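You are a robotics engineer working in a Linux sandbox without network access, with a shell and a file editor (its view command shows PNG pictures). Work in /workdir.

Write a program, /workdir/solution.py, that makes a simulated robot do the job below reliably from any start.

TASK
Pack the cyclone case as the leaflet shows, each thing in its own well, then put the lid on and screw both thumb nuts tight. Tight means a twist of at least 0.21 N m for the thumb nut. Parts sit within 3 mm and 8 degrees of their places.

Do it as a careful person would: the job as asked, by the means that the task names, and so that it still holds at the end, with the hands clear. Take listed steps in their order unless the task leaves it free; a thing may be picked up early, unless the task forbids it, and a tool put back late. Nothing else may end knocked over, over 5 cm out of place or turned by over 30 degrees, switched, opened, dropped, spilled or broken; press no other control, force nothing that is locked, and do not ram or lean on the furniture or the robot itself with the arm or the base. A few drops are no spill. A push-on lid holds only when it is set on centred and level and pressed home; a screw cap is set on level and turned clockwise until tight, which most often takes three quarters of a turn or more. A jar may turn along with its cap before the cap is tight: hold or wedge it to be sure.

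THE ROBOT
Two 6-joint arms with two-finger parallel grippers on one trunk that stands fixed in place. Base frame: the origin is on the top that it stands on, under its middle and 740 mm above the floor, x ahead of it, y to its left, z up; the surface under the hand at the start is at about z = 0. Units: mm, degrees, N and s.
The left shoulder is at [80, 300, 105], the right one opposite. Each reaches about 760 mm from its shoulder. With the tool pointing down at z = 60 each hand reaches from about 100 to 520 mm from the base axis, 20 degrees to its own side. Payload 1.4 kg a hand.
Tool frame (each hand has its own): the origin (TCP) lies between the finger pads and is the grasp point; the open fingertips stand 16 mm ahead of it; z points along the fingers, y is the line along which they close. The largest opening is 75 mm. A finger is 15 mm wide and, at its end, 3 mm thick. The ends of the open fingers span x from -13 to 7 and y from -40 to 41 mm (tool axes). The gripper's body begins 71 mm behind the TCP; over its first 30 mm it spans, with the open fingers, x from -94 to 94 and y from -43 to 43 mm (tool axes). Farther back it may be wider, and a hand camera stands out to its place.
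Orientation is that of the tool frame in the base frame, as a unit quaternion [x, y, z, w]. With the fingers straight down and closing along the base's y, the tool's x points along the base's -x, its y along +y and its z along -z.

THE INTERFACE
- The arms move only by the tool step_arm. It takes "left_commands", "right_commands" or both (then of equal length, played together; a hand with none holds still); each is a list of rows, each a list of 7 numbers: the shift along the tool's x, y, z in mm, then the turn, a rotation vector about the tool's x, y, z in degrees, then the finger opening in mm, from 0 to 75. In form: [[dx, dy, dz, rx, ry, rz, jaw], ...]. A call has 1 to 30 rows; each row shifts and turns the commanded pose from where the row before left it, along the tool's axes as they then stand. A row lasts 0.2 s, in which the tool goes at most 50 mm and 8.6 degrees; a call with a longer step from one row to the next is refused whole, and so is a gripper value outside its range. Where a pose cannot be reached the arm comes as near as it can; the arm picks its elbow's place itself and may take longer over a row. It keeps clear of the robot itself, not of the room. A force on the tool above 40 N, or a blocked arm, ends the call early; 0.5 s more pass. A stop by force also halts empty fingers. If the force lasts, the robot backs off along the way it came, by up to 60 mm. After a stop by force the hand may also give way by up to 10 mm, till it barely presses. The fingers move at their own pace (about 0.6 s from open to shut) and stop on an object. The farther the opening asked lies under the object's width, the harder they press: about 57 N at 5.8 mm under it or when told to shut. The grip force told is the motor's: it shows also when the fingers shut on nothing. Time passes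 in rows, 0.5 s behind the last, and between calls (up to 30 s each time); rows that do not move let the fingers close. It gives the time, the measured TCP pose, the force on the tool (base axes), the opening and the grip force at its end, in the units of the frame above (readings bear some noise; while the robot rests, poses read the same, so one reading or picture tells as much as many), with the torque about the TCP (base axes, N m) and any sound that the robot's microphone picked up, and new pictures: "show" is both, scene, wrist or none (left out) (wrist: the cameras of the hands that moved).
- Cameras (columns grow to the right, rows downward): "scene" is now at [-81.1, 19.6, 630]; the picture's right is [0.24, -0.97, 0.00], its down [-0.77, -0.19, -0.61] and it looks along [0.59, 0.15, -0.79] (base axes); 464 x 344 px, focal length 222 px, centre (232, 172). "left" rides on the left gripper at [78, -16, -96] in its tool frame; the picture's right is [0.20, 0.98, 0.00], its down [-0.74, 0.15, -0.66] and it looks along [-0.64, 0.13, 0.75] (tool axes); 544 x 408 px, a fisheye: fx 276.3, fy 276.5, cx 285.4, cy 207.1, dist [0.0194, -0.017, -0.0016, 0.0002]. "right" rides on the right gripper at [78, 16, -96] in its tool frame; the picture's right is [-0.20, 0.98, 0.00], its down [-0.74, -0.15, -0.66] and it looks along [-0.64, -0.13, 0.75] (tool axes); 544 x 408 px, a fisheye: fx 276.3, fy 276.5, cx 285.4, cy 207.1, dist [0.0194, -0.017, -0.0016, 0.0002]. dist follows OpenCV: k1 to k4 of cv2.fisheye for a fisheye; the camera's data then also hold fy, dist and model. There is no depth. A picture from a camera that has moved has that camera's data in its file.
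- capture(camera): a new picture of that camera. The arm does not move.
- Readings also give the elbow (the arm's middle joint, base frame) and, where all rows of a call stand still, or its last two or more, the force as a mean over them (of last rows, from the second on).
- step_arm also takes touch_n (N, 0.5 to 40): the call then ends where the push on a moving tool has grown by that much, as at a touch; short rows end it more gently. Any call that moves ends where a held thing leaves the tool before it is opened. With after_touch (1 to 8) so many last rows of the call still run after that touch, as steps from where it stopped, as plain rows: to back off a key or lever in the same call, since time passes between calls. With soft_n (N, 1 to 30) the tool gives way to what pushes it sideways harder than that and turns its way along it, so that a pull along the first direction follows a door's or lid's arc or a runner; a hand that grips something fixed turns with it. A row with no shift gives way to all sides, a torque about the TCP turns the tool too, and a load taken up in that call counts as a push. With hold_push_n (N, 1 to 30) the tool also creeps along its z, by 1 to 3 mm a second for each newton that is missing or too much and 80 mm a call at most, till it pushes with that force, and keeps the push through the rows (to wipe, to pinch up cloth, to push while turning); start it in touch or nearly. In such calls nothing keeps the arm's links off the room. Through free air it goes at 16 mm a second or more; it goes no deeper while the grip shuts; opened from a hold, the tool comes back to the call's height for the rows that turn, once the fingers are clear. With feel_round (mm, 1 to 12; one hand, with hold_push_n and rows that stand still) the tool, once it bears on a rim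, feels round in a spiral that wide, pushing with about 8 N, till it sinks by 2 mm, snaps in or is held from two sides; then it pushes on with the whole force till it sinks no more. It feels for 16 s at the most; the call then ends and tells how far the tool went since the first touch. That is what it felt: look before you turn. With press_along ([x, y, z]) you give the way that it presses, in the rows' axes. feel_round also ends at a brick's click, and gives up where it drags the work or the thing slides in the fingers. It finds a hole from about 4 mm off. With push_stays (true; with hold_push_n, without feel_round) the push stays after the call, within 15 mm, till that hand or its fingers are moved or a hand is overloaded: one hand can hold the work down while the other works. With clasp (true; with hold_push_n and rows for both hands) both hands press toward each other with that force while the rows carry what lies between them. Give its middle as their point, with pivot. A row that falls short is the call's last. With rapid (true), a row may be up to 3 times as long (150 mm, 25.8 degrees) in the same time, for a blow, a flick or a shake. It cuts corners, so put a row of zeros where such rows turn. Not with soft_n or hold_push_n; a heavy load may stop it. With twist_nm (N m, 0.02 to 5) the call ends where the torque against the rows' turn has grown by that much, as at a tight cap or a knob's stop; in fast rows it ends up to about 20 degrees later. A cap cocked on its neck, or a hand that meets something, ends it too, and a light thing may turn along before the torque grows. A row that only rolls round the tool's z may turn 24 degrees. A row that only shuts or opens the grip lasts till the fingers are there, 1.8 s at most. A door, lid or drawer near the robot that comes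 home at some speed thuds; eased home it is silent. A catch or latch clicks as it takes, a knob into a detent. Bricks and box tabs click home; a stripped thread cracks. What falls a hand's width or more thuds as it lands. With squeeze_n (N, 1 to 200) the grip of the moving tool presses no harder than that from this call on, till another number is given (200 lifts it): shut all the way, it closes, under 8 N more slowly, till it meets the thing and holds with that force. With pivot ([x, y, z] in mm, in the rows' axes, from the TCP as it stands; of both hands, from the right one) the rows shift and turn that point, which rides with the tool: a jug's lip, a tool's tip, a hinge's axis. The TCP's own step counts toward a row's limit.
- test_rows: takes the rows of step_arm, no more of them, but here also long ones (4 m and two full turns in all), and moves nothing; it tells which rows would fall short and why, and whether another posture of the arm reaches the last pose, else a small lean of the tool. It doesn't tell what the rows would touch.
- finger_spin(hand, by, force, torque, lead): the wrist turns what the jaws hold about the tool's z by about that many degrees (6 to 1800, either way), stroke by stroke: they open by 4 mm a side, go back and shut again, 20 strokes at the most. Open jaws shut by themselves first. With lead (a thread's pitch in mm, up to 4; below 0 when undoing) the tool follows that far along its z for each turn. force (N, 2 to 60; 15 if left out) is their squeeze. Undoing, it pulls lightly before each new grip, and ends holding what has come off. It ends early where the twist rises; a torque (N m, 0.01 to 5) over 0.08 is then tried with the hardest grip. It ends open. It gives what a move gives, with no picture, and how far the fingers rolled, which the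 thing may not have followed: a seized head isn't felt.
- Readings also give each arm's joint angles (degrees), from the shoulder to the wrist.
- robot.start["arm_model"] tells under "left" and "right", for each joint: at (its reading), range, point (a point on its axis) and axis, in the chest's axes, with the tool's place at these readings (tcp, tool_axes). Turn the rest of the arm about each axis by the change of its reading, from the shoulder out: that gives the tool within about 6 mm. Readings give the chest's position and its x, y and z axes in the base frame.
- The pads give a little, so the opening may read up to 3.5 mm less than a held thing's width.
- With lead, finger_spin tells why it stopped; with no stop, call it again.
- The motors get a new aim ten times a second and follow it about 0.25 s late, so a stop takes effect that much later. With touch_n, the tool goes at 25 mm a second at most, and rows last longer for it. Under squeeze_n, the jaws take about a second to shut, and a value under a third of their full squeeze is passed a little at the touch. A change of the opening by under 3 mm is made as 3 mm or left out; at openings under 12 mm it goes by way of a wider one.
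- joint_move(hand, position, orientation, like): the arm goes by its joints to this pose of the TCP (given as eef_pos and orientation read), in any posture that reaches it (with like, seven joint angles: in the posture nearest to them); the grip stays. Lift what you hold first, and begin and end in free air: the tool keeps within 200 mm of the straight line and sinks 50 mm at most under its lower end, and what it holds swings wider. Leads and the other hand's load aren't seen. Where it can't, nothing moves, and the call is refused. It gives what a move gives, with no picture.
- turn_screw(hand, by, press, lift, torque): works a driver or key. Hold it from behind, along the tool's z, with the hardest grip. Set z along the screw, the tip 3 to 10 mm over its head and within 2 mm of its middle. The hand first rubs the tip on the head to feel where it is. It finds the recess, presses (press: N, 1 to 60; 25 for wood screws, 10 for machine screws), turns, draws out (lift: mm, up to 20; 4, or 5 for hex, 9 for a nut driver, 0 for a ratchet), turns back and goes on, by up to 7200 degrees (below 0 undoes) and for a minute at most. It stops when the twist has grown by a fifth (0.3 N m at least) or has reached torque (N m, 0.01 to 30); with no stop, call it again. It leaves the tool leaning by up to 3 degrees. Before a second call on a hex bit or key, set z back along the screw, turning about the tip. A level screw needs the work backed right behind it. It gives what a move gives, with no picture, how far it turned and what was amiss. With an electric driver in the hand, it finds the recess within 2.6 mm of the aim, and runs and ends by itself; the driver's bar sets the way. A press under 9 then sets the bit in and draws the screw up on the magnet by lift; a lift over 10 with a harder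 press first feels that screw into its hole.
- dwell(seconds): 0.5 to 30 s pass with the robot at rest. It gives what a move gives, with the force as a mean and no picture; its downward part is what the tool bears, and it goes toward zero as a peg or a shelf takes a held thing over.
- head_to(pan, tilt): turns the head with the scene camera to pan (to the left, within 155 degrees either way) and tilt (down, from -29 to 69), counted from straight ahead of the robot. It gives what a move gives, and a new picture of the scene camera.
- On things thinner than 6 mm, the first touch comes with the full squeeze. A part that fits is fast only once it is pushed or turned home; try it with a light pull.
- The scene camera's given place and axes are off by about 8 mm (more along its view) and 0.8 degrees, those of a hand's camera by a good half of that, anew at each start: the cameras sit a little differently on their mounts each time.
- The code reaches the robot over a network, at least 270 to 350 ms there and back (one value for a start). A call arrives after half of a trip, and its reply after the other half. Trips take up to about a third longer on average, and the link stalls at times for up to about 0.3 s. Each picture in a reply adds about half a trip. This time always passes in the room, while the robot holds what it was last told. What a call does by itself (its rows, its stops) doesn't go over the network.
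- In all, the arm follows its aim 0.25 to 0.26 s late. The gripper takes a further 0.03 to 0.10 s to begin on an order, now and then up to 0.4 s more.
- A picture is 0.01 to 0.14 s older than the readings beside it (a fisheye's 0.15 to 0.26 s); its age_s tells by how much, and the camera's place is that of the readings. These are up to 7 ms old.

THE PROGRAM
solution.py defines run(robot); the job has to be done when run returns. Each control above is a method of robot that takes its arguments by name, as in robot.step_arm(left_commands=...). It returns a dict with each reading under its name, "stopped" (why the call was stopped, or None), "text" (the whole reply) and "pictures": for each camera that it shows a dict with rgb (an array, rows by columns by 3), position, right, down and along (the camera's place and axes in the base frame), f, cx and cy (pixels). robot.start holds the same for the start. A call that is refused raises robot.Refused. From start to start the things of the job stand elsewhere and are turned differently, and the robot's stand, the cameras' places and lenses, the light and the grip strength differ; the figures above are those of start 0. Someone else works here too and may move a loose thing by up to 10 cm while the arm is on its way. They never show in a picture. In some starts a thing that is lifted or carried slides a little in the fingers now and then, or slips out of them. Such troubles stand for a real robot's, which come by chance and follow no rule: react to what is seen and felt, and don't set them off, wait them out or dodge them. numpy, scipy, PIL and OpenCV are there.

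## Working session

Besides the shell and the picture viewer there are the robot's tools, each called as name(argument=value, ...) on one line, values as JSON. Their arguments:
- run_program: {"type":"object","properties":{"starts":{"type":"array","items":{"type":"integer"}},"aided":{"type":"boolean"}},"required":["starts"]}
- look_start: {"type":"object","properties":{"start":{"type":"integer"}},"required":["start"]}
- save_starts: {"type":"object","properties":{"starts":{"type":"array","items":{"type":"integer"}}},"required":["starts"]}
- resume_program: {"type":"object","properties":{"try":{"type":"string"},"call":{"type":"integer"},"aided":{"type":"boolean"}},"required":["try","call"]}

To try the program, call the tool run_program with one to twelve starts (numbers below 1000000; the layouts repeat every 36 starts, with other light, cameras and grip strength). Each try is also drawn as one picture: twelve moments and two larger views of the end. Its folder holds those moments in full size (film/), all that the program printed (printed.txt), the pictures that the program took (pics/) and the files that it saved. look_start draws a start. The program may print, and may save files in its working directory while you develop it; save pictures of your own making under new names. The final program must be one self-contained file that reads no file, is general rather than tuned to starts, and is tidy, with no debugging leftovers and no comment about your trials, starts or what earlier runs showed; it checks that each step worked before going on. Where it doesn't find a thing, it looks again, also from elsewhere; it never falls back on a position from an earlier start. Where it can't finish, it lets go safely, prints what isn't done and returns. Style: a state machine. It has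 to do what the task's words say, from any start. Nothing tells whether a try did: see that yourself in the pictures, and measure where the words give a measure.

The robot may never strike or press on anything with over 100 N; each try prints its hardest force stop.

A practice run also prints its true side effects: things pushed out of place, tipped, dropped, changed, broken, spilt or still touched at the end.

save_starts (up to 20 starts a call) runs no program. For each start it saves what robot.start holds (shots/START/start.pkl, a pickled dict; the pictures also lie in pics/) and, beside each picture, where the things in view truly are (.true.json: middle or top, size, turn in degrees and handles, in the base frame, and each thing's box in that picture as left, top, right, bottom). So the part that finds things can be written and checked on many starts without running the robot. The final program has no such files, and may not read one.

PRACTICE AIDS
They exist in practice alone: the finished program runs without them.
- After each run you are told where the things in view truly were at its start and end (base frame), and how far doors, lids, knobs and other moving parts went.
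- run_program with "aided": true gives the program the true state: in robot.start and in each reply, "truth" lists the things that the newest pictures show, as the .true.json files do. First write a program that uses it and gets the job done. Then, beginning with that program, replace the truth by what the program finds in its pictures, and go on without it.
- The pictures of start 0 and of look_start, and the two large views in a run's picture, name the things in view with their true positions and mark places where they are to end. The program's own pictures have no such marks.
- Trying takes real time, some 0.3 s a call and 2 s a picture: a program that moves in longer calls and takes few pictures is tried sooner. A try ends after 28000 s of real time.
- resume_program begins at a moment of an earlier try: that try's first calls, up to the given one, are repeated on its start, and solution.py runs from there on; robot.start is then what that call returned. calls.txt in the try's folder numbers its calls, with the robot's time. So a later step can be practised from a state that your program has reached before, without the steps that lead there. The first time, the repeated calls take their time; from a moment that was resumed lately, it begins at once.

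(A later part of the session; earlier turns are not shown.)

```bash
cd /workdir; cat src/c_vision.py | sed -n 1,420p
```

```text
# ---------------------------------------------------------------- pictures

STRIDE = 3
SIGHT = 280.0
RANDOM = np.random.default_rng(0)


def climb(score, dims, rounds=6, count=100):
    """The best of a brood of vectors that starts as standard normal draws, and its score."""
    brood = np.vstack([np.zeros(dims), RANDOM.normal(size=(3 * count, dims))])
    for _ in range(rounds):
        scores = score(brood)
        elite = brood[np.argsort(-scores)[:count // 8]]
        a, b, c = elite[RANDOM.integers(len(elite), size=(3, count))]
        brood = np.vstack([elite, a + 0.6 * (b - c) + RANDOM.normal(0, 0.02, a.shape)])
    return brood[0], scores.max()


class Lens:
    """A camera's projection and the colour that the table has in it."""

    def __init__(self, picture):
        self.height, self.width = picture["rgb"].shape[:2]
        self.focal = np.array([picture["f"], picture.get("fy", picture["f"])])
        self.centre = np.array([picture["cx"], picture["cy"]])
        self.angles = np.linspace(0, 1.55, 800)
        self.radii = np.tan(self.angles)
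        if "dist" in picture:
            self.radii = self.angles * np.polyval([*picture["dist"][::-1], 1], self.angles ** 2)
        cells = np.stack(np.meshgrid(np.arange(1, self.width + 1, STRIDE), np.arange(1, self.height + 1, STRIDE)), -1)
        self.rows, self.columns = cells.shape[:2]
        self.cells = cells.reshape(-1, 2)
        self.grid = self.rays(self.cells)
        self.white = None

    def pixels(self, points):
        out = np.hypot(points[..., 0], points[..., 1]) + 1e-9
        scale = np.interp(np.arctan2(out, points[..., 2]), self.angles, self.radii) / out
        return points[..., :2] * scale[..., None] * self.focal + self.centre

    def rays(self, pixels):
        flat = (pixels - self.centre) / self.focal
        angle = np.interp(norm(flat), self.radii, self.angles)[..., None]
        return np.concatenate([unit(flat) * np.sin(angle), np.cos(angle)], -1)

    def inside(self, pixels, margin=0):
        u, v = pixels[..., 0], pixels[..., 1]
        return ((u >= margin) & (u <= self.width - 1 - margin) & (v >= margin) & (v <= self.height - 1 - margin)
                & ((u - self.centre[0]) ** 2 + (v - self.centre[1]) ** 2 < (292 - margin) ** 2))

    def index(self, pixels):
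        """Flat pixel and cell numbers."""
        u = np.clip(pixels[..., 0] + 0.5, 0, self.width - 1).astype(int)
        v = np.clip(pixels[..., 1] + 0.5, 0, self.height - 1).astype(int)
        return v * self.width + u, v // STRIDE * self.columns + u // STRIDE

    def balance(self, rgb):
        """Takes the table's colour from the commonest light, greenish shade of a picture."""
        rgb = rgb[::2, ::2].reshape(-1, 3) + 1.0
        tint = np.log(rgb[:, [0, 2]] / rgb[:, [1]])
        green = (tint[:, 0] < -0.02) & (tint[:, 0] > -0.6) & (abs(tint[:, 1] + 0.08) < 0.25) & (rgb[:, 1] > 60)
        if green.mean() > 0.05:
            near = norm(tint - np.median(tint[green], 0)) < 0.06
            self.white = np.median(rgb[green & near], 0) if (green & near).any() else self.white


class View:
    """One picture, with the log-likelihood of every paint at each of its pixels."""

    def __init__(self, lens, picture, mount):
        self.lens, self.mount = lens, mount
        self.rgb = cv2.GaussianBlur(np.float32(picture["rgb"]), (0, 0), 0.7)
        if lens.white is None:
            lens.balance(self.rgb)
        white = np.float32(TABLE_RGB if lens.white is None else lens.white)
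        colour = np.log(self.rgb.reshape(-1, 3) / white + np.float32(0.08)).T
        terms = np.vstack([colour, colour[[0, 1, 2, 0, 0, 1]] * colour[[0, 1, 2, 1, 2, 2]]])
        self.like = np.zeros((UNKNOWN + 1, colour.shape[1]), np.float32)
        for row, (mean, triangle, stray) in zip(self.like, COLOURS.values()):
            mean, root = np.array(mean), np.zeros((3, 3))
            root[np.tril_indices(3)] = triangle
            k = np.linalg.inv(root @ root.T)
            weights = np.float32([*(k @ mean), *(-np.diag(k) / 2), -k[0, 1], -k[0, 2], -k[1, 2]])
            level = (np.log(np.linalg.det(k)) - mean @ k @ mean) / 2 - 2
            np.maximum(weights @ terms + np.float32(level), np.float32(np.log(stray)), out=row)

    @property
    def camera(self):
        return self.mount.pose()

    def gain(self, paint, other, pixel):
        """How much better one paint explains the pixels than another."""
        return np.clip(self.like[paint, pixel] - self.like[other, pixel], -4, 4)

    def match(self, shape, poses, behind, density=1):
        """Summed gain and visible area (px) of a shape at some poses."""
        points, normals, paints, area = shape.skin(density * int(60 + min(shape.radius ** 2 / 15, 900)))
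        poses = inv(self.camera) @ poses
        points = apply(poses, points)
        far = norm(points)
        facing = -np.sum(points * (normals @ np.swapaxes(poses[..., :3, :3], -1, -2)), -1)
        pixels = self.lens.pixels(points)
        pixel, cell = self.lens.index(pixels)
        depth, paint = behind
        shown = (facing > 0) & self.lens.inside(pixels) & (far < depth[cell] + 3)
        weight = shown * facing / far ** 3 * area * self.lens.focal.prod()
        return np.sum(weight * self.gain(paints, paint[cell], pixel), -1), weight.sum(-1)

    def find_edges(self, pixels, normals, paints, reach):
        """Offsets along the normals to the steps between two paints; NaN where there is none."""
        steps = np.arange(-reach - 2, reach + 2.1, 0.5)
        lines = np.float32(pixels[:, None] + normals[:, None] * steps[:, None])
        aside = np.float32(normals[:, None, ::-1] * (1, -1))
        profile = sum(cv2.remap(self.rgb, lines + k * aside, None, cv2.INTER_LINEAR) for k in (-1, 0, 1)) / 3
        slope = norm(profile[:, 4:] - profile[:, :-4]) / 2
        side = np.clip(self.gain(paints[:, :1], paints[:, 1:], self.lens.index(lines)[0]), -2, 2)
        contrast = side[:, :-8] - side[:, 8:]
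        left, peak, right = slope[:, 1:-3], slope[:, 2:-2], slope[:, 3:-1]
        merit = np.log(peak + 1e-3) + 0.5 * contrast - (steps[4:-4] / reach) ** 2
        merit[(peak < left) | (peak <= right) | (peak < 2.5) | (contrast < 0.7)] = -np.inf
        best = np.arange(len(merit)), merit.argmax(1)
        fine = (right - left)[best] / np.maximum((2 * peak - left - right)[best], 1e-6) / 4
        return np.where(np.isfinite(merit[best]), steps[4:-4][best[1]] + fine, np.nan)

    def marks(self, parts, count, reach):
        """For the first so many parts: points on their visible edges, the normals, and where the picture has them."""
        lens, camera = self.lens, self.camera
        owner, local, points, ahead = [], [], [], []
        for k, (shape, pose) in enumerate(parts[:count]):
            T = inv(camera) @ pose
            p, along = shape.outline(place(inv(T)), np.clip(shape.radius / norm(place(T)) / 7, 3 / lens.focal[0], 6 / lens.focal[0]))
            owner, local = owner + [np.full(len(p), k)], local + [p]
            points, ahead = points + [apply(T, p)], ahead + [apply(T, p + 0.1 * along)]
        owner, local, points, ahead = (np.concatenate(a) for a in (owner, local, points, ahead))
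        pixels = lens.pixels(points)
        normals = unit(lens.pixels(ahead) - pixels)[:, ::-1] * (1, -1)
        i = np.flatnonzero(lens.inside(pixels, reach + 4))
        probes = pixels[i, None] + normals[i, None] * np.array([-2.5, -1, 0, 1, 2.5])[:, None]
        depth, paint = (a.reshape(-1, 5) for a in front(cast(parts, camera, lens.rays(probes).reshape(-1, 3))))
        clean = ((depth[:, 2] > norm(points[i]) - 0.5) & (paint[:, 1] != paint[:, 3])
                 & (paint[:, 0] == paint[:, 1]) & (paint[:, 3] == paint[:, 4]))
        i, paint = i[clean], paint[clean]
        offsets = self.find_edges(pixels[i], normals[i], paint[:, [1, 3]], reach) if len(i) else np.zeros(0)
        found = pixels[i] + normals[i] * offsets[:, None]
        return [(local[i][own], normals[i][own], found[own]) for k in range(count) for own in [owner[i] == k]]

    def tug(self, camera, pose, marks, reach):
        """Stiffness and force with which the marks draw a thing, and how many of them agree with it."""
        local, normals, found = (a[np.isfinite(marks[2][:, 0])] for a in marks)
        points = apply(pose, local)
        pixels = self.lens.pixels(apply(inv(camera), points + np.vstack([np.zeros(3), 0.01 * np.eye(3)])[:, None]))
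        miss = np.sum((found - pixels[0]) * normals, 1)
        slope = np.sum((pixels[1:] - pixels[0]) * normals, 2).T / 0.01
        wrench = np.hstack([np.cross(points, slope), slope])
        weight = 1 / (1 + (miss / (0.3 * reach)) ** 2) / (0.5 ** 2 * max(1, len(miss) / 40))
        return wrench.T * weight @ wrench, wrench.T @ (weight * miss), np.exp(-miss ** 2 / 2).sum()

    def rate(self, shape, pose, others, behind):
        camera = self.camera
        marks = self.marks([(shape, pose), *others], 1, 2)[0]
        return Fit(pose, *self.match(shape, pose, behind, 3), self.tug(camera, pose, marks, 2)[2], len(marks[0]))

    def search(self, shape, pivot, pose, sigma, behind):
        """The pose, loose about a pivot, at which a shape's paints explain most."""
        free, offset = np.flatnonzero(sigma > 0.5), inv(pivot) @ pose

        def poses(z):
            v = np.zeros(z.shape[:-1] + (6,))
            v[..., free] = z * sigma[free]
            return pivot @ twist(v) @ offset

        z, gain = climb(lambda z: self.match(shape, poses(z), behind)[0], len(free), 2 + len(free), 24 * len(free))
        return poses(z), gain

    def settle(self, shape, pivot, pose, sigma, others):
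        """The pose, loose about a pivot, at which a shape's edges fit best."""
        camera, offset, v = self.camera, inv(pivot) @ pose, np.zeros(6)
        spring = 1 / (sigma + 1e-3) ** 2
        for reach in (5, 3):
            marks = self.marks([(shape, pose), *others], 1, reach)[0]
            for _ in range(3):
                stiffness, force, _ = self.tug(camera, pose, marks, reach)
                screws = adjoint(pivot @ twist(v))
                v += np.linalg.solve(screws.T @ stiffness @ screws + np.diag(spring), screws.T @ force - spring * v)
                pose = pivot @ twist(v) @ offset
        return pose


class Fit(namedtuple("Fit", "pose gain area support marks")):
    """How a thing at a pose agrees with a picture: by colour over its area, and by edges at its marks."""

    @property
    def merit(self):
        return self.gain / max(60, np.sqrt(self.area)) + self.support - 0.4 * self.marks

    @property
    def good(self):
        colour, edges = self.gain / max(self.area, 1), self.support / max(self.marks, 1)
        return self.support > 7 and colour > 0.3 and edges > 0.4 and colour + 4 * edges > 3.4

    @property
    def fair(self):
        """Shiny things mirror the table, so clear edges may make up for their colour."""
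        return self.good or self.support > max(20, 0.5 * self.marks) and self.gain > -0.2 * self.area


def cast(parts, camera, rays):
    """Depth and paint that each (shape, pose) shows along camera rays; the table comes last."""
    depth = np.full((len(parts) + 1, len(rays)), np.inf, np.float32)
    paint = np.full(depth.shape, TABLE, np.uint8)
    for k, (shape, pose) in enumerate(parts):
        T = inv(pose) @ camera
        i = rays_near(apply(inv(T), shape.middle[None])[0], shape.radius, np.zeros(3), rays)
        if len(i):
            depth[k, i], paint[k, i] = shape.hit(place(T), rays[i] @ T[:3, :3].T)
    depth[-1] = (camera[2, 3] + 5) / np.maximum(-rays @ camera[2, :3], 1e-3)
    return depth, paint


def front(layers, without=None):
    """Depth and paint of the nearest layer."""
    depth, paint = layers if without is None else (np.delete(a, without, 0) for a in layers)
    nearest = depth.argmin(0), np.arange(depth.shape[1])
    return depth[nearest], paint[nearest]


# ---------------------------------------------------------------- the filter
# Six unknowns belong to each frame: a rotation vector and a shift, or an arm's joint errors.

JOINT_ERROR = np.full(6, 2.0)
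SAG = np.array([0.4, 0.4, 0.4, 1.3, 1.3, 1.3])
MOUNT_ERROR = np.array([0.5, 0.5, 0.5, 3.5, 3.5, 3.5])
HEAD_ERROR = np.array([0.8, 0.8, 0.8, 6.0, 6.0, 10.0])
FLAT = np.array([0.05, 0.05, 8.0, 7.0, 7.0, 0.1])
ASKEW = np.array([10.0, 10.0, 8.0, 7.0, 7.0, 9.0])
SLID = np.array([0.4, 10.0, 0.4, 4.0, 0.2, 4.0])
SEATED = np.array([1.0, 1.0, 0.5, 0.4, 0.4, 0.3])
NUDGE = np.array([0.0, 0.0, 0.1, 0.3, 0.3, 0.0])
PAD = 6.0
FIXED = np.full(6, 0.01)
READING = np.array([0.06, 0.06, 0.06, 0.05, 0.05, 0.05])


def slop_of(kind, slop):
    """A nut's outline hardly tells its tilt, so that isn't left loose."""
    return np.minimum(slop, (1, 1, 99, 99, 99, 99)) if kind == "nut" else slop


def adjoint(T):
    """Maps a twist in the frame T to spin (radians) and shift at the origin of the base frame."""
    spin = np.radians(T[:3, :3])
    return np.block([[spin, np.zeros((3, 3))], [np.cross(place(T), spin.T).T, T[:3, :3]]])


class Filter:
    def __init__(self):
        self.x, self.cov = np.zeros(0), np.zeros((0, 0))

    def new_slot(self):
        self.x, self.cov = np.pad(self.x, (0, 6)), np.pad(self.cov, (0, 6))
        return slice(len(self.x) - 6, len(self.x))

    def fade(self, slot, keep, sigma):
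        """Keeps a share of what is known about a slot and makes up the rest with noise."""
        self.x[slot] *= keep
        self.cov[slot] *= keep
        self.cov[:, slot] *= keep
        self.blur(slot, np.sqrt(1 - keep ** 2) * sigma)

    def blur(self, slot, sigma):
        self.cov[slot, slot] += np.diag(np.square(sigma))

    def measure(self, rows, misses, noise):
        """Takes in that rows @ (change of the unknowns) should come to the misses; noise is a covariance's root."""
        gain = np.linalg.solve(rows @ self.cov @ rows.T + noise @ noise.T, rows @ self.cov).T
        self.x += gain @ misses
        self.cov -= gain @ rows @ self.cov


class Frame:
    """The pose parent @ anchor @ (twist of the unknowns) @ offset."""

    def __init__(self, state, parent, anchor, sigma):
        self.state, self.slot = state, state.new_slot()
        self.parent, self.anchor, self.offset = parent, anchor, EYE
        state.blur(self.slot, sigma)

    def pivot(self):
        return (self.parent.pose() if self.parent else EYE) @ self.anchor @ twist(self.state.x[self.slot])

    def pose(self):
        return self.pivot() @ self.offset

    def screws(self):
        """How the frame moves with each unknown of the filter."""
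        screws = self.parent.screws() if self.parent else np.zeros((6, len(self.state.x)))
        screws[:, self.slot] = adjoint(self.pivot())
        return screws

    def put(self, parent, pivot, pose, sigma):
        """Starts anew at a pose, loose about the pivot's axes."""
        self.parent, self.offset = parent, inv(pivot) @ pose
        self.anchor = inv(parent.pose()) @ pivot if parent else pivot
        self.state.fade(self.slot, 0.0, sigma)

    def hand_over(self, parent, pivot):
        """Rides with another parent from now on, and keeps what is known of its pose."""
        change = np.eye(len(self.state.x))
        change[self.slot] = np.linalg.solve(adjoint(pivot), self.screws() - (parent.screws() if parent else 0))
        cov = change @ self.state.cov @ change.T
        self.put(parent, pivot, self.pose(), FIXED)
        self.state.cov = cov


class Joints(Frame):
    """An arm's flange, from its joint readings and their errors."""

    def __init__(self, state, hand):
        super().__init__(state, None, EYE, JOINT_ERROR)
        self.hand, self.read = hand, np.zeros(6)

    def angles(self):
        return self.read + self.state.x[self.slot]

    def pose(self):
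        return forward(self.hand, self.angles())

    def screws(self):
        screws = np.zeros((6, len(self.state.x)))
        pose, slope = slopes(self.hand, self.angles())
        screws[:, self.slot] = adjoint(pose) @ slope
        return screws


class Body(Frame):
    """A thing that has been seen; it is loose, held, packed, or lost from sight."""

    def __init__(self, state, kind):
        super().__init__(state, None, EYE, FLAT)
        self.kind, self.shape, self.round = kind, SHAPES[kind], KINDS[kind].period == 0
        self.status, self.slop, self.facing, self.sightings, self.fit = "lost", FLAT, 0.0, 0, None

    @property
    def fallen(self):
        return bool(self.pose()[2, 2] < 0.9)

    def middle(self):
        return apply(self.pose(), self.shape.middle[None])[0]

    def put(self, parent, pivot, pose, sigma):
        """A torch looks the same however it is rolled, so a loose one counts as level."""
        if self.kind == "torch" and self.status == "loose":
            pose = pose @ about(self.shape.middle, turn(0, heading(pose[2, [2, 1]] * (1, -1))))
        super().put(parent, pivot, pose, sigma)

    def lay(self, pose, slop=FLAT):
        """Starts anew at a pose; slop tells in which ways it may lie otherwise."""
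        self.status, self.slop = "loose", slop_of(self.kind, slop) * (1, 1, not self.round or pose[2, 2] < 0.9, 1, 1, 1)
        self.put(None, shift(*apply(pose, self.shape.middle[None])[0]), pose, self.slop)


class Finger:
    def __init__(self, tool, side):
        self.tool, self.side, self.width = tool, side, 75.0
        self.kind, self.status, self.shape, self.screws = "finger", "finger", FINGERS[side > 0], tool.screws

    def pose(self):
        return self.tool.pose() @ shift(y=self.side * self.width / 2)


# ---------------------------------------------------------------- the scene

# What rides with a camera shows the same errors in each picture, so it counts for less.
TRUST = {"held": 0.5, "finger": 0.5, "leaflet": 0.2}
UNSEEN_HEIGHT = 85.0
# These look the same either way up; when one has fallen over, its top points away from where it stood.
ENDS_ALIKE = ("candle", "bandage", "tin", "matchbox")


class World:
    """What is known of the things, arms and cameras; it learns from readings and pictures."""

    def __init__(self, start):
        self.state, self.bodies = Filter(), []
        self.joints = {hand: Joints(self.state, hand) for hand in HANDS}
        self.tool = {hand: Frame(self.state, self.joints[hand], EYE, SAG) for hand in HANDS}
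        self.camera = {hand: Frame(self.state, self.tool[hand], MOUNT[hand], MOUNT_ERROR) for hand in HANDS}
        self.camera["scene"] = Frame(self.state, None, EYE, HEAD_ERROR)
        self.fingers = {hand: [Finger(self.tool[hand], side) for side in (-1, 1)] for hand in HANDS}
        self.unsighted, self.floor = set(HANDS), UNSEEN_HEIGHT
        self.lens = {name: Lens(picture) for name, picture in start["pictures"].items()}
        self.read(start)

    def read(self, reply):
        for hand in HANDS:
            pose, slope = slopes(hand, joints_of(reply, hand))
            miss = untwist(inv(pose) @ tool_of(reply, hand)) / READING
            slope = slope / READING[:, None]
            angles = joints_of(reply, hand) + np.linalg.solve(slope.T @ slope + np.eye(6) / 0.05 ** 2, slope.T @ miss)
            self.state.fade(self.tool[hand].slot, np.exp(-norm(angles - self.joints[hand].read) / 40), SAG)
            self.joints[hand].read = angles
            for finger in self.fingers[hand]:
                finger.width = reply[hand + "_width"]

    def present(self, *kinds):
        return [b for b in self.bodies if b.status != "lost" and (not kinds or b.kind in kinds)]

    @property
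    def case(self):
        return next(b for b in self.bodies if b.kind == "case")

    def shape_of(self, kind):
        return next((b.shape for b in self.bodies if b.kind == kind), SHAPES[kind])

    def pack(self, body, pose):
        """Makes a body a part of the case, at a pose in it."""
        body.put(self.case, self.case.pose() @ pose, self.case.pose() @ pose, FIXED)
        body.status = "packed"
        self.shape_case()
```

```bash
cd /workdir; cat src/c_vision.py | sed -n 420,710p; cat vv.py; ls runs/029_start15 | grep -v ck_ ; ls runs/029_start15/pics | sed -n '/^03[3-4]/p'
```

```text
    def unpack(self, body):
        body.status = "lost"
        self.shape_case()

    def shape_case(self):
        packed = [b for b in self.bodies if b.status == "packed"]
        covered = WELL_KINDS * any(b.kind == "lid" for b in packed)
        self.case.shape = Shape(*SHAPES["case"].solids,
                                *(solid.moved(b.anchor) for b in packed if b.kind not in covered for solid in b.shape.solids))

    def add(self, kind, pose, slop=FLAT):
        """Lays a thing of this kind at a pose: the nearest lost one, or a new one."""
        lost = [b for b in self.bodies if b.kind == kind and b.status == "lost"]
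        body = min(lost, key=lambda b: norm(place(b.pose()) - place(pose))) if lost else Body(self.state, kind)
        if not lost:
            self.bodies.append(body)
        elif kind in ENDS_ALIKE and pose[2, 2] < 0.3:
            fall = apply(pose, body.shape.middle[None])[0] - body.middle() + 200 * body.pose()[:3, 2]
            pose = pose @ about(body.shape.middle, turn(0, 180 * (fall[:2] @ pose[:2, 2] < 0)))
        body.lay(pose, slop)
        body.facing, body.sightings = 0.0, 1
        return body

    def grasp(self, hand, body):
        """The fingers have shut on a body, which centres and squares it between them."""
        pivot, pose = self.tool[hand].pose() @ shift(z=PAD), body.pose()
        closing = abs(pivot[:3, 1] @ pose[:3, :3])
        axis = np.argmax((0, np.hypot(*closing[:2]), closing[2]) if body.round else closing)
        others, rolls = [k for k in (2, 0, 1) if k != axis], body.round and axis == 1
        across = unit(np.cross(pivot[:3, 1], pose[:3, others[0]]))
        pivot[:3, :3] = np.c_[across, pivot[:3, 1], np.cross(across, pivot[:3, 1])]
        centre = apply(inv(pose), place(pivot)[None]) * (not rolls, 1, 1)
        centre[0, axis] = body.shape.middle[axis]
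        body.hand_over(self.tool[hand], pivot)
        body.status, body.slop = "held", slop_of(body.kind, SLID)
        self.state.blur(body.slot, np.array([3, 0.7, 0 if rolls else 5, 0.5, 5, 0.3]))
        poses = body.anchor @ twist(np.vstack([np.zeros(6), 0.01 * np.eye(6)])) @ body.offset
        misses = np.c_[apply(poses, centre)[:, 0, 1], np.degrees(poses[:, 1, others]) * (1, not rolls)]
        rows = np.zeros((3, len(self.state.x)))
        rows[:, body.slot] = (misses[1:] - misses[0]).T / 0.01
        self.state.measure(rows, -misses[0], np.diag([0.4, 0.5, 0.5]))

    def touch(self, body, base, height):
        """A body's foot rests at a height on another body."""
        foot = place(body.pose())
        row = np.r_[np.cross(foot, Z), Z] @ (body.screws() - base.screws())
        self.state.measure(row[None], np.array([height - (foot - place(base.pose()))[2]]), np.array([[1.0]]))

    def arm_parts(self, hand, parked=False):
        upper, fore, wrist, tool = links(hand, PARK[hand] if parked else self.joints[hand].angles())
        return [(UPPER_ARM, upper), (FOREARM, fore), (WRIST_BLOCK, wrist), (GRIPPER, tool), (STALK[hand], tool)]

    def scenery(self, name, first=None):
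        """The bodies to compare with a camera's picture, and all parts that it may show, those first."""
        bodies = [b for b in self.present() if b.status != "packed"] + self.fingers.get(name, [])
        first = bodies if first is None else first
        parts = [(b.shape, b.pose()) for b in first + [b for b in bodies if b not in first]]
        parts += [(POLE_FOOT if name == "scene" else POLE, EYE)]
        for hand in HANDS:
            parts += [(FOOT, shift(*BASE[hand][:2]))] + self.arm_parts(hand)[:4 if hand == name else 5]
            parts += [(f.shape, f.pose()) for f in self.fingers[hand] if hand != name]
        return first, parts

    def render(self, name):
        bodies, parts = self.scenery(name)
        return bodies, parts, cast(parts, self.camera[name].pose(), self.lens[name].grid)

    def observe(self, name, picture, kinds=(), fallen=()):
        """Learns from a picture; looks in it for new things of some kinds, and for fallen ones."""
        camera = self.camera[name]
        view = View(self.lens[name], picture, camera)
        if name == "scene":
            camera.anchor = shift(*picture["position"])
            camera.anchor[:3, :3] = np.array([picture["right"], picture["down"], picture["along"]]).T
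        if name in self.unsighted:
            self.sight_fingers(name, view)
        pull = self.align(name, view, "loose")
        for body in self.review(name, view, [b for b in self.present() if b.parent is camera.parent and b.status == "held"]):
            pull[body.slot] = 0
        self.refine(name, view, None, pull)
        loose = [b for b in self.present() if b.status == "loose" and b.kind != "leaflet"]
        changed = self.review(name, view, loose)
        changed += self.detect(name, view, sorted({*kinds, *(b.kind for b in loose if b.status == "lost")}), fallen)
        if changed:
            self.refine(name, view, changed, 0)
        return view

    def sight_fingers(self, name, view):
        """Learns how a hand's camera sits, if both fingers stand out clearly."""
        before = self.state.x.copy(), self.state.cov.copy()
        self.unsighted.remove(name)
        self.refine(name, view, self.fingers[name], self.align(name, view, "finger"))
        fingers, parts = self.scenery(name, self.fingers[name])
        if any(view.tug(view.camera, finger.pose(), marks, 2)[2] <= 0.65 * max(len(marks[0]), 20)
               for finger, marks in zip(fingers, view.marks(parts, 2, 2))):
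            self.state.x, self.state.cov = before
            self.unsighted.add(name)

    def align(self, name, view, status):
        """Shifts the camera till the paints of some bodies fall on their colours; gives the change."""
        lens, camera, pull = view.lens, self.camera[name], np.zeros(len(self.state.x))
        for _ in range(3):
            bodies, _, layers = self.render(name)
            depth, paint = front(layers)
            still = [k for k, b in enumerate(bodies) if b.status == status and b.kind != "leaflet"]
            owner = layers[0].argmin(0)
            shown = np.isin(owner, still) & lens.inside(lens.cells)
            if shown.sum() < 30:
                break
            pose = camera.pose()
            shares = np.bincount(owner[shown], minlength=len(bodies))
            screws = sum(bodies[k].screws() * shares[k] / shown.sum() for k in still if shares[k]) - camera.screws()
            screws = np.linalg.solve(adjoint(pose), screws)
            root = np.linalg.cholesky(screws @ self.state.cov @ screws.T + 1e-6 * np.eye(6)) * 1.3
            points = lens.grid[shown] * depth[shown, None]
            flow = (lens.pixels(apply(twist(root.T * 0.01), points)) - lens.cells[shown]) / 0.01
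            spread = np.sqrt(np.mean(np.sum(flow ** 2, (0, 2))))
            if spread < 1.5:
                break
            flat = paint.reshape(lens.rows, lens.columns)
            band = cv2.morphologyEx(flat, cv2.MORPH_GRADIENT, np.ones((3, 3)), iterations=int(2 + spread / 2)).ravel()
            chosen = RANDOM.permutation(np.flatnonzero(band[shown]))[:700]
            cells, paints, flow = lens.cells[shown][chosen], paint[shown][chosen], flow[:, chosen]
            clear = (owner == len(layers[0]) - 1) | np.isin(owner, still)

            def score(z):
                pixels = cells + np.tensordot(z, flow, 1)
                pixel, cell = lens.index(pixels)
                return np.sum(view.gain(paints, TABLE, pixel) * clear[cell] * lens.inside(pixels), 1) / 8 - np.sum(z * z, 1)

            z = climb(score, 6, 9, int(np.clip(12 * spread, 80, 300)))[0]
            change = self.state.cov @ screws.T @ np.linalg.solve(root.T, z) * 1.3 ** 2
            self.state.x += change
            pull += change
            if np.abs(np.tensordot(z, flow, 1)).max() < 12:
                break
        return pull

    def review(self, name, view, chosen):
        """Follows things that have shifted or face the other way, and drops those that are gone; lists the first."""
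        if not chosen:
            return []
        bodies, parts, layers = self.render(name)
        changed = []
        for k, body in enumerate(bodies):
            if body not in chosen:
                continue
            body.fit, whole = None, np.isfinite(layers[0][k]).sum() * STRIDE ** 2
            if whole < 200:
                continue
            behind, others = front(layers, k), parts[:k] + parts[k + 1:]
            old = best = view.rate(body.shape, body.pose(), others, behind)
            if old.area < max(200, 0.25 * whole):
                continue
            pivot = body.pivot() if body.status == "held" else shift(*body.middle())
            seated = body.status == "loose" and body.parent is not None
            for scale, enough in ((0, 1.0 if body.status == "held" else 0.7), (1, 0.7), (2.5, 0.5)):
                if best.fair and (seated or best.support >= enough * best.marks):
                    break
                pose = view.search(body.shape, pivot, old.pose, scale * body.slop, behind)[0] if scale else old.pose
                new = view.rate(body.shape, view.settle(body.shape, pivot, pose, body.slop, others), others, behind)
                swing = between(new.pose[:3, 2], old.pose[:3, 2]) / body.slop[:2].max()
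                if new.fair and new.merit > max(best.merit, old.merit + 3 + 0.15 * old.marks + swing ** 2 / 4):
                    best = new
            if KINDS[body.kind].period == 360 and body.status == "loose" and body.facing < 60 and best.pose[2, 2] > 0.9:
                pose = view.search(body.shape, pivot, best.pose @ turn(2, 180), body.slop / 2, behind)[0]
                new = view.rate(body.shape, view.settle(body.shape, pivot, pose, body.slop, others), others, behind)
                body.facing += best.merit - new.merit
                best, body.facing = new if body.facing < 0 else best, abs(body.facing)
            body.fit, body.sightings = best, body.sightings + best.good
            if best is not old:
                body.put(body.parent, pivot, best.pose, body.slop)
                changed.append(body)
            elif old.gain < -0.3 * old.area and old.support < 0.35 * old.marks and body.status != "held":
                body.status = "lost"
        return changed

    def guesses(self, view, kind, fallen, behind, count=2400):
        """Poses that bring a spot of a kind's telltale paints on a like pixel which nothing known explains."""
        lens, camera, shape = view.lens, view.camera, self.shape_of(kind)
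        points, normals, paints, _ = shape.skin(400)
        rays, pixel = lens.grid @ camera[:3, :3].T, lens.index(lens.cells)[0]
        sight = SIGHT + 5 * shape.radius
        usable = lens.inside(lens.cells) & (camera[2, 3] - shape.high[2] < -rays[:, 2] * sight)
        lies = rests(kind)[:None if fallen else 1]
        grounds = [0.0] + [z for seat in WELLS if seat.kind == kind and fallen for z in (0.0, FOAM, seat.z)]
        found = [np.zeros((0, 4, 4))]
        for paint in (PAINT[name] for name in KINDS[kind].telltales):
            odd = np.flatnonzero(usable & (view.gain(paint, behind[1], pixel) > 2) & (view.like[paint, pixel] > -1))
            if len(odd) > 5 and paint in paints:
                n = min(count, 30 * len(odd)) * (1 + 3 * fallen)
                cell, sample = RANDOM.choice(odd, n), RANDOM.choice(np.flatnonzero(paints == paint), n)
                ground = RANDOM.choice(grounds, n)
                poses = shift(z=ground) @ turn(2, RANDOM.uniform(0, 360, n)) @ lies[RANDOM.integers(len(lies), size=n)]
                spot = apply(poses, points[sample, None])[:, 0]
                far = (camera[2, 3] - spot[:, 2]) / np.maximum(-rays[cell, 2], 1e-3)
                poses[:, :3, 3] += place(camera) + rays[cell] * far[:, None] - spot
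                facing = np.einsum("nij,nj,ni->n", poses[:, :3, :3], normals[sample], rays[cell]) < 0
                on_case = np.any([b.shape.distance(apply(inv(b.pose()), place(poses) * (1, 1, 0.1))) < 10
                                  for b in self.present("case")] + [np.zeros(n, bool)], 0)
                found.append(poses[facing & (far > 0) & (far < np.minimum(behind[0][cell] + 10, sight)) & (on_case == (ground > 0))])
        return np.vstack(found)

    def candidates(self, view, kind, fallen, behind):
        """The distinct poses at which a kind's paints explain most, each with its slop."""
        shape, period = self.shape_of(kind), KINDS[kind].period
        poses = self.guesses(view, kind, fallen, behind)
        if not len(poses):
            return
        gain = np.array([1, 1.5]) @ np.hstack([view.match(shape, part, behind) for part in np.array_split(poses, 1 + len(poses) // 300)])
        middles = apply(poses, shape.middle[None])[:, 0]
        for _ in range(KINDS[kind].count + 3 + 3 * fallen):
            k = gain.argmax()
            if gain[k] < 300:
                return
            pivot, slop = shift(*middles[k]), slop_of(kind, ASKEW if shape.lowest(poses[k]) > 1 else FLAT)
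            sigma = np.r_[slop[:2], 15.0 * (period > 0 or poses[k, 2, 2] < 0.9), np.full(2, shape.radius / 5), slop[5]]
            pose, merit = view.search(shape, pivot, poses[k], sigma, behind)
            middle = apply(pose, shape.middle[None])[0]
            if merit > 0:
                yield pose, slop
            if merit > 0 and period == 360:
                yield view.search(shape, shift(*middle), pose @ turn(2, 180), sigma / 2, behind)[0], slop
            alike = (between(poses[:, :3, 2], pose[:3, 2]) < 50) & (norm(middles - middle) < 0.7 * shape.radius)
            gain[alike & ((merit > 0) | (norm(middles - middles[k]) < 0.3 * shape.radius))] = gain[k] = 0

    def detect(self, name, view, kinds, fallen):
        """Adds the things that explain the most of what is still unexplained, best first; lists them."""
        if not kinds:
            return []
        _, parts, layers = self.render(name)
        behind = front(layers)
        open_view = np.full(len(behind[0]), np.inf), behind[1]
        fits, added = [], []
        for kind in kinds:
            shape = self.shape_of(kind)
            for pose, slop in self.candidates(view, kind, kind in fallen, behind):
                pose = view.settle(shape, shift(*apply(pose, shape.middle[None])[0]), pose, slop, parts)
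                fits.append((view.rate(shape, pose, parts, behind), kind, slop))
        for fit, kind, slop in sorted(fits, key=lambda f: -f[0].merit):
            shape = self.shape_of(kind)
            fit = view.rate(shape, fit.pose, parts, behind) if added and fit.good else fit
            middle = apply(fit.pose, shape.middle[None])
            if (fit.good and fit.area > max(300, 0.45 * view.match(shape, fit.pose, open_view)[1])
                    and view.lens.inside(view.lens.pixels(apply(inv(view.camera), middle)), 5)[0]
                    and min(other.distance(apply(inv(pose), middle))[0] for other, pose in parts) > -4
                    and len(self.present(kind)) < KINDS[kind].count + 2 * (shape.radius < 100)):
                added.append(self.add(kind, fit.pose, slop))
                added[-1].fit = fit
                _, parts, layers = self.render(name)
                behind = front(layers)
        return added

    def find_leaflet(self, name, view):
        """Looks for the leaflet, which stands behind the case."""
        _, parts, layers = self.render(name)
        shape, pose = SHAPES["leaflet"], self.case.pose() @ LEAFLET_PLACE
        slop = np.array([0.05, 0.05, 2.0, 20.0, 20.0, 0.1])
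        for _ in range(2):
            pose = view.settle(shape, pose, view.search(shape, pose, pose, slop, front(layers))[0], slop, parts)
            slop = slop / 2
        self.add("leaflet", pose)

    def refine(self, name, view, bodies, pull):
        """Fits the edges of some bodies, or all, by an iterated Kalman update from a state pulled off its prior."""
        state, prior = self.state, self.state.x - pull
        for reach in (6, 3, 2):
            bodies, parts = self.scenery(name, bodies)
            if not bodies:
                return
            shown = [(b, m) for b, m in zip(bodies, view.marks(parts, len(bodies), reach))
                     if len(m[0]) and not (b.status == "finger" and name in self.unsighted)]
            for _ in range(2):
                info, push = np.zeros(state.cov.shape), np.zeros(len(prior))
                camera, moves = view.camera, view.mount.screws()
                for body, marks in shown:
                    stiffness, force, _ = view.tug(camera, body.pose(), marks, reach)
                    trust = TRUST.get(body.status, TRUST.get(body.kind, 1.0))
                    screws = (body.screws() - moves) * trust
                    info += screws.T @ stiffness @ screws
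                    push += screws.T @ force * trust
                system = np.eye(len(prior)) + state.cov @ info
                state.x = prior + np.linalg.solve(system, state.cov @ (push + info @ (state.x - prior)))
        cov = np.linalg.solve(system, state.cov)
        state.cov = (cov + cov.T) / 2


"""python vv.py run:call ... : overlays at these calls (replayed from the nearest checkpoint)."""
import sys
args=sys.argv[1:];exec(open('rp.py').read())
def log(*a): pass
ims=[]
for a in args:
    run,call=a.split(':');call=int(call);run=glob.glob('runs/'+run)[0]
    first=max([int(os.path.basename(f)[3:7]) for f in glob.glob(run+'/ck_*') if int(os.path.basename(f)[3:7])<call])
    def hook(job,n,name,v):
        if n==call: ims.append(dv.overlay(job.world,name,v,2 if len(args)<5 else 1,np.uint8(v.rgb)))
    replay(run,first,call,hook=hook)
dv.save('o',dv.mosaic(ims,2 if len(args)<5 else 3))
calls.pkl
calls.txt
film
film.png
log.txt
pics
printed.txt
solution.py
```

```bash
cd /workdir; ls runs/029_start15/pics | wc -l; ls runs/029_start15/pics | sed -n '95,125p' | tr '\n' ' '; sed -n '/^\[31[0-9] /,/DROP tin/p' runs/029_start15/log.txt | cut -c1-200 | head -30; cat rp.py
```

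```text
332
151_left.json 151_left.png 159_left.json 159_left.png 161_left.json 161_left.png 163_left.json 163_left.png 172_left.json 172_left.png 174_left.json 174_left.png 176_left.json 176_left.png 183_left.json 183_left.png 185_left.json 185_left.png 187_left.json 187_left.png 195_left.json 195_left.png 197_left.json 197_left.png 199_left.json 199_left.png 204_left.json 204_left.png 206_left.json 206_left.png 208_left.json [311 705]    plunge approach torch [-0.0 0.9 0.0 1.1] -> [-0.1 0.2 0.3 -0.9] F [0 -0 1]
[311 705] approach > grip  cpu 1
[311 705]    at [0.2 0.3 -0.9]
[312 706] grip > lift 23.8 cpu 0
[314 709]    look torch held fit 2.3 41/76 err [-0.4 -0.7 0.4] tilt 0/1
[314 709] lift > carry  cpu 1
[316 715]    look torch held fit 2.9 51/84 err [0.0 0.6 1.0] tilt 1/2
[316 715] carry > fit  cpu 0
[317 717]    lower 49 foot [0.1 -0.0 48.2] tilt 0.2 F [3 -4 1]
[318 718]    look torch held fit 3.1 52/84 err [0.0 0.2 0.8] tilt 0/1
[321 725]    plunge fit torch [0.0 0.8 0.6 0.6] [0.2 -0.0 0.1 1.1] -> [-0.0 0.1 0.8 -1.5] F [3 -2 3]
[321 725] fit > sink  cpu 0
[322 726]    lower 33 foot [-0.3 1.3 35.3] tilt 0.5 F [6 -5 2]
[322 726] sink > release  cpu 0
[325 730]    look torch loose fit 3.1 43/62 err [-0.4 -0.2 0.6] tilt 0/0
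[325 730] release > choose  cpu 0
[325 730] choose > approach tin left cost 16 lean 0 open 32 at [268 -38 30] -> (56.0, -25) cpu 2
[327 735]    look tin loose fit 2.8 94/130 err [-0.0 -0.0 -0.0] tilt 0/0
[329 738]    look tin loose fit 2.8 70/103 err [-0.0 -0.2 -0.0] tilt 0/0
[331 743]    plunge approach tin [-0.1 0.1 0.2 0.1] -> [-0.4 -0.3 -0.7 -0.6] F [-1 3 1]
[331 743] approach > grip  cpu 0
[331 743]    at [-0.3 -0.7 -0.6]
[332 744] grip > lift 23.6 cpu 0
[333 747] DROP tin
"""python rp.py RUN first last [show,...]: feeds the recorded replies first+1..last to the checkpointed world (current code)."""
import os,sys
os.environ['OPENBLAS_NUM_THREADS']='1'
exec(open('/workdir/lib.py').read()+open('/workdir/spy.py').read()+open('/workdir/dev.py').read())
import glob,dv
def log(*a): print(*a)
def recorded(run):
    C=dv.calls(run);files=sorted(glob.glob(run+'/pics/*.png'),key=lambda f:int(os.path.basename(f).split('_')[0]));q={c:[f for f in files if f.endswith(c+'.png')] for c in('left','right','scene')}
    for n,k,r in C:
        for c,p in r['pictures'].items(): p['file']=q[c].pop(0)
    return C
def with_rgb(r):
    for p in r['pictures'].values(): p['rgb']=cv2.imread(p['file'])[...,::-1]
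    return r
class Out(Exception): pass
class Tape(Spy):
    class Refused(Exception): pass
    def __init__(s,run,n,last):
        s.C=recorded(run);s.base=int(open(run+'/base.txt').read()) if os.path.exists(run+'/base.txt') else 0
        s.n=n;s.end=last;s.torques=[];s.twisted=None;s.start=s.last=with_rgb(s.C[n-s.base][2]);s.truth=s.last.get('truth')
    def __getattr__(s,name):
        def call(**k):
            while True:
                s.n+=1
                if s.n>s.end or s.n-s.base>=len(s.C): raise Out
                n,kk,r=s.C[s.n-s.base]
                if 'show' in k and 'show' not in kk: s.job.world.read(r);continue
                if 'show' in kk and 'show' not in k: s.n-=1;r=s.last
                break
            s.last=with_rgb(r);s.truth=r.get('truth');return r
        return call
def replay(run,first,last,show=(),scale=2,hook=None):
    ck=sorted(glob.glob(run+'/ck_%04d_*'%first),key=os.path.getmtime)[0] if first else None
    rb=Tape(run,first,last);job=load(ck,rb) if ck else Dev(rb);rb.job=job;ims=[];globals()['dump']=lambda *a:None
    plain=World.observe
    def observe(w,name,pic,*a,**k):
        v=plain(w,name,pic,*a,**k)
        if rb.n in show: ims.append(dv.overlay(w,name,v,scale,pic['rgb']))
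        if hook: hook(job,rb.n,name,v)
        return v
    World.observe=observe
    try: job.run()
    except Out: pass
    World.observe=plain
    if ims: dv.save('o',dv.mosaic(ims,2 if scale>1 else 4))
    return job
if __name__=='__main__' and len(sys.argv)>3 and sys.argv[0]=='rp.py':
    replay(glob.glob('runs/'+sys.argv[1]+'*')[0],int(sys.argv[2]),int(sys.argv[3]),eval(sys.argv[4]+',') if len(sys.argv)>4 else (),int(sys.argv[5]) if len(sys.argv)>5 else 2)
```

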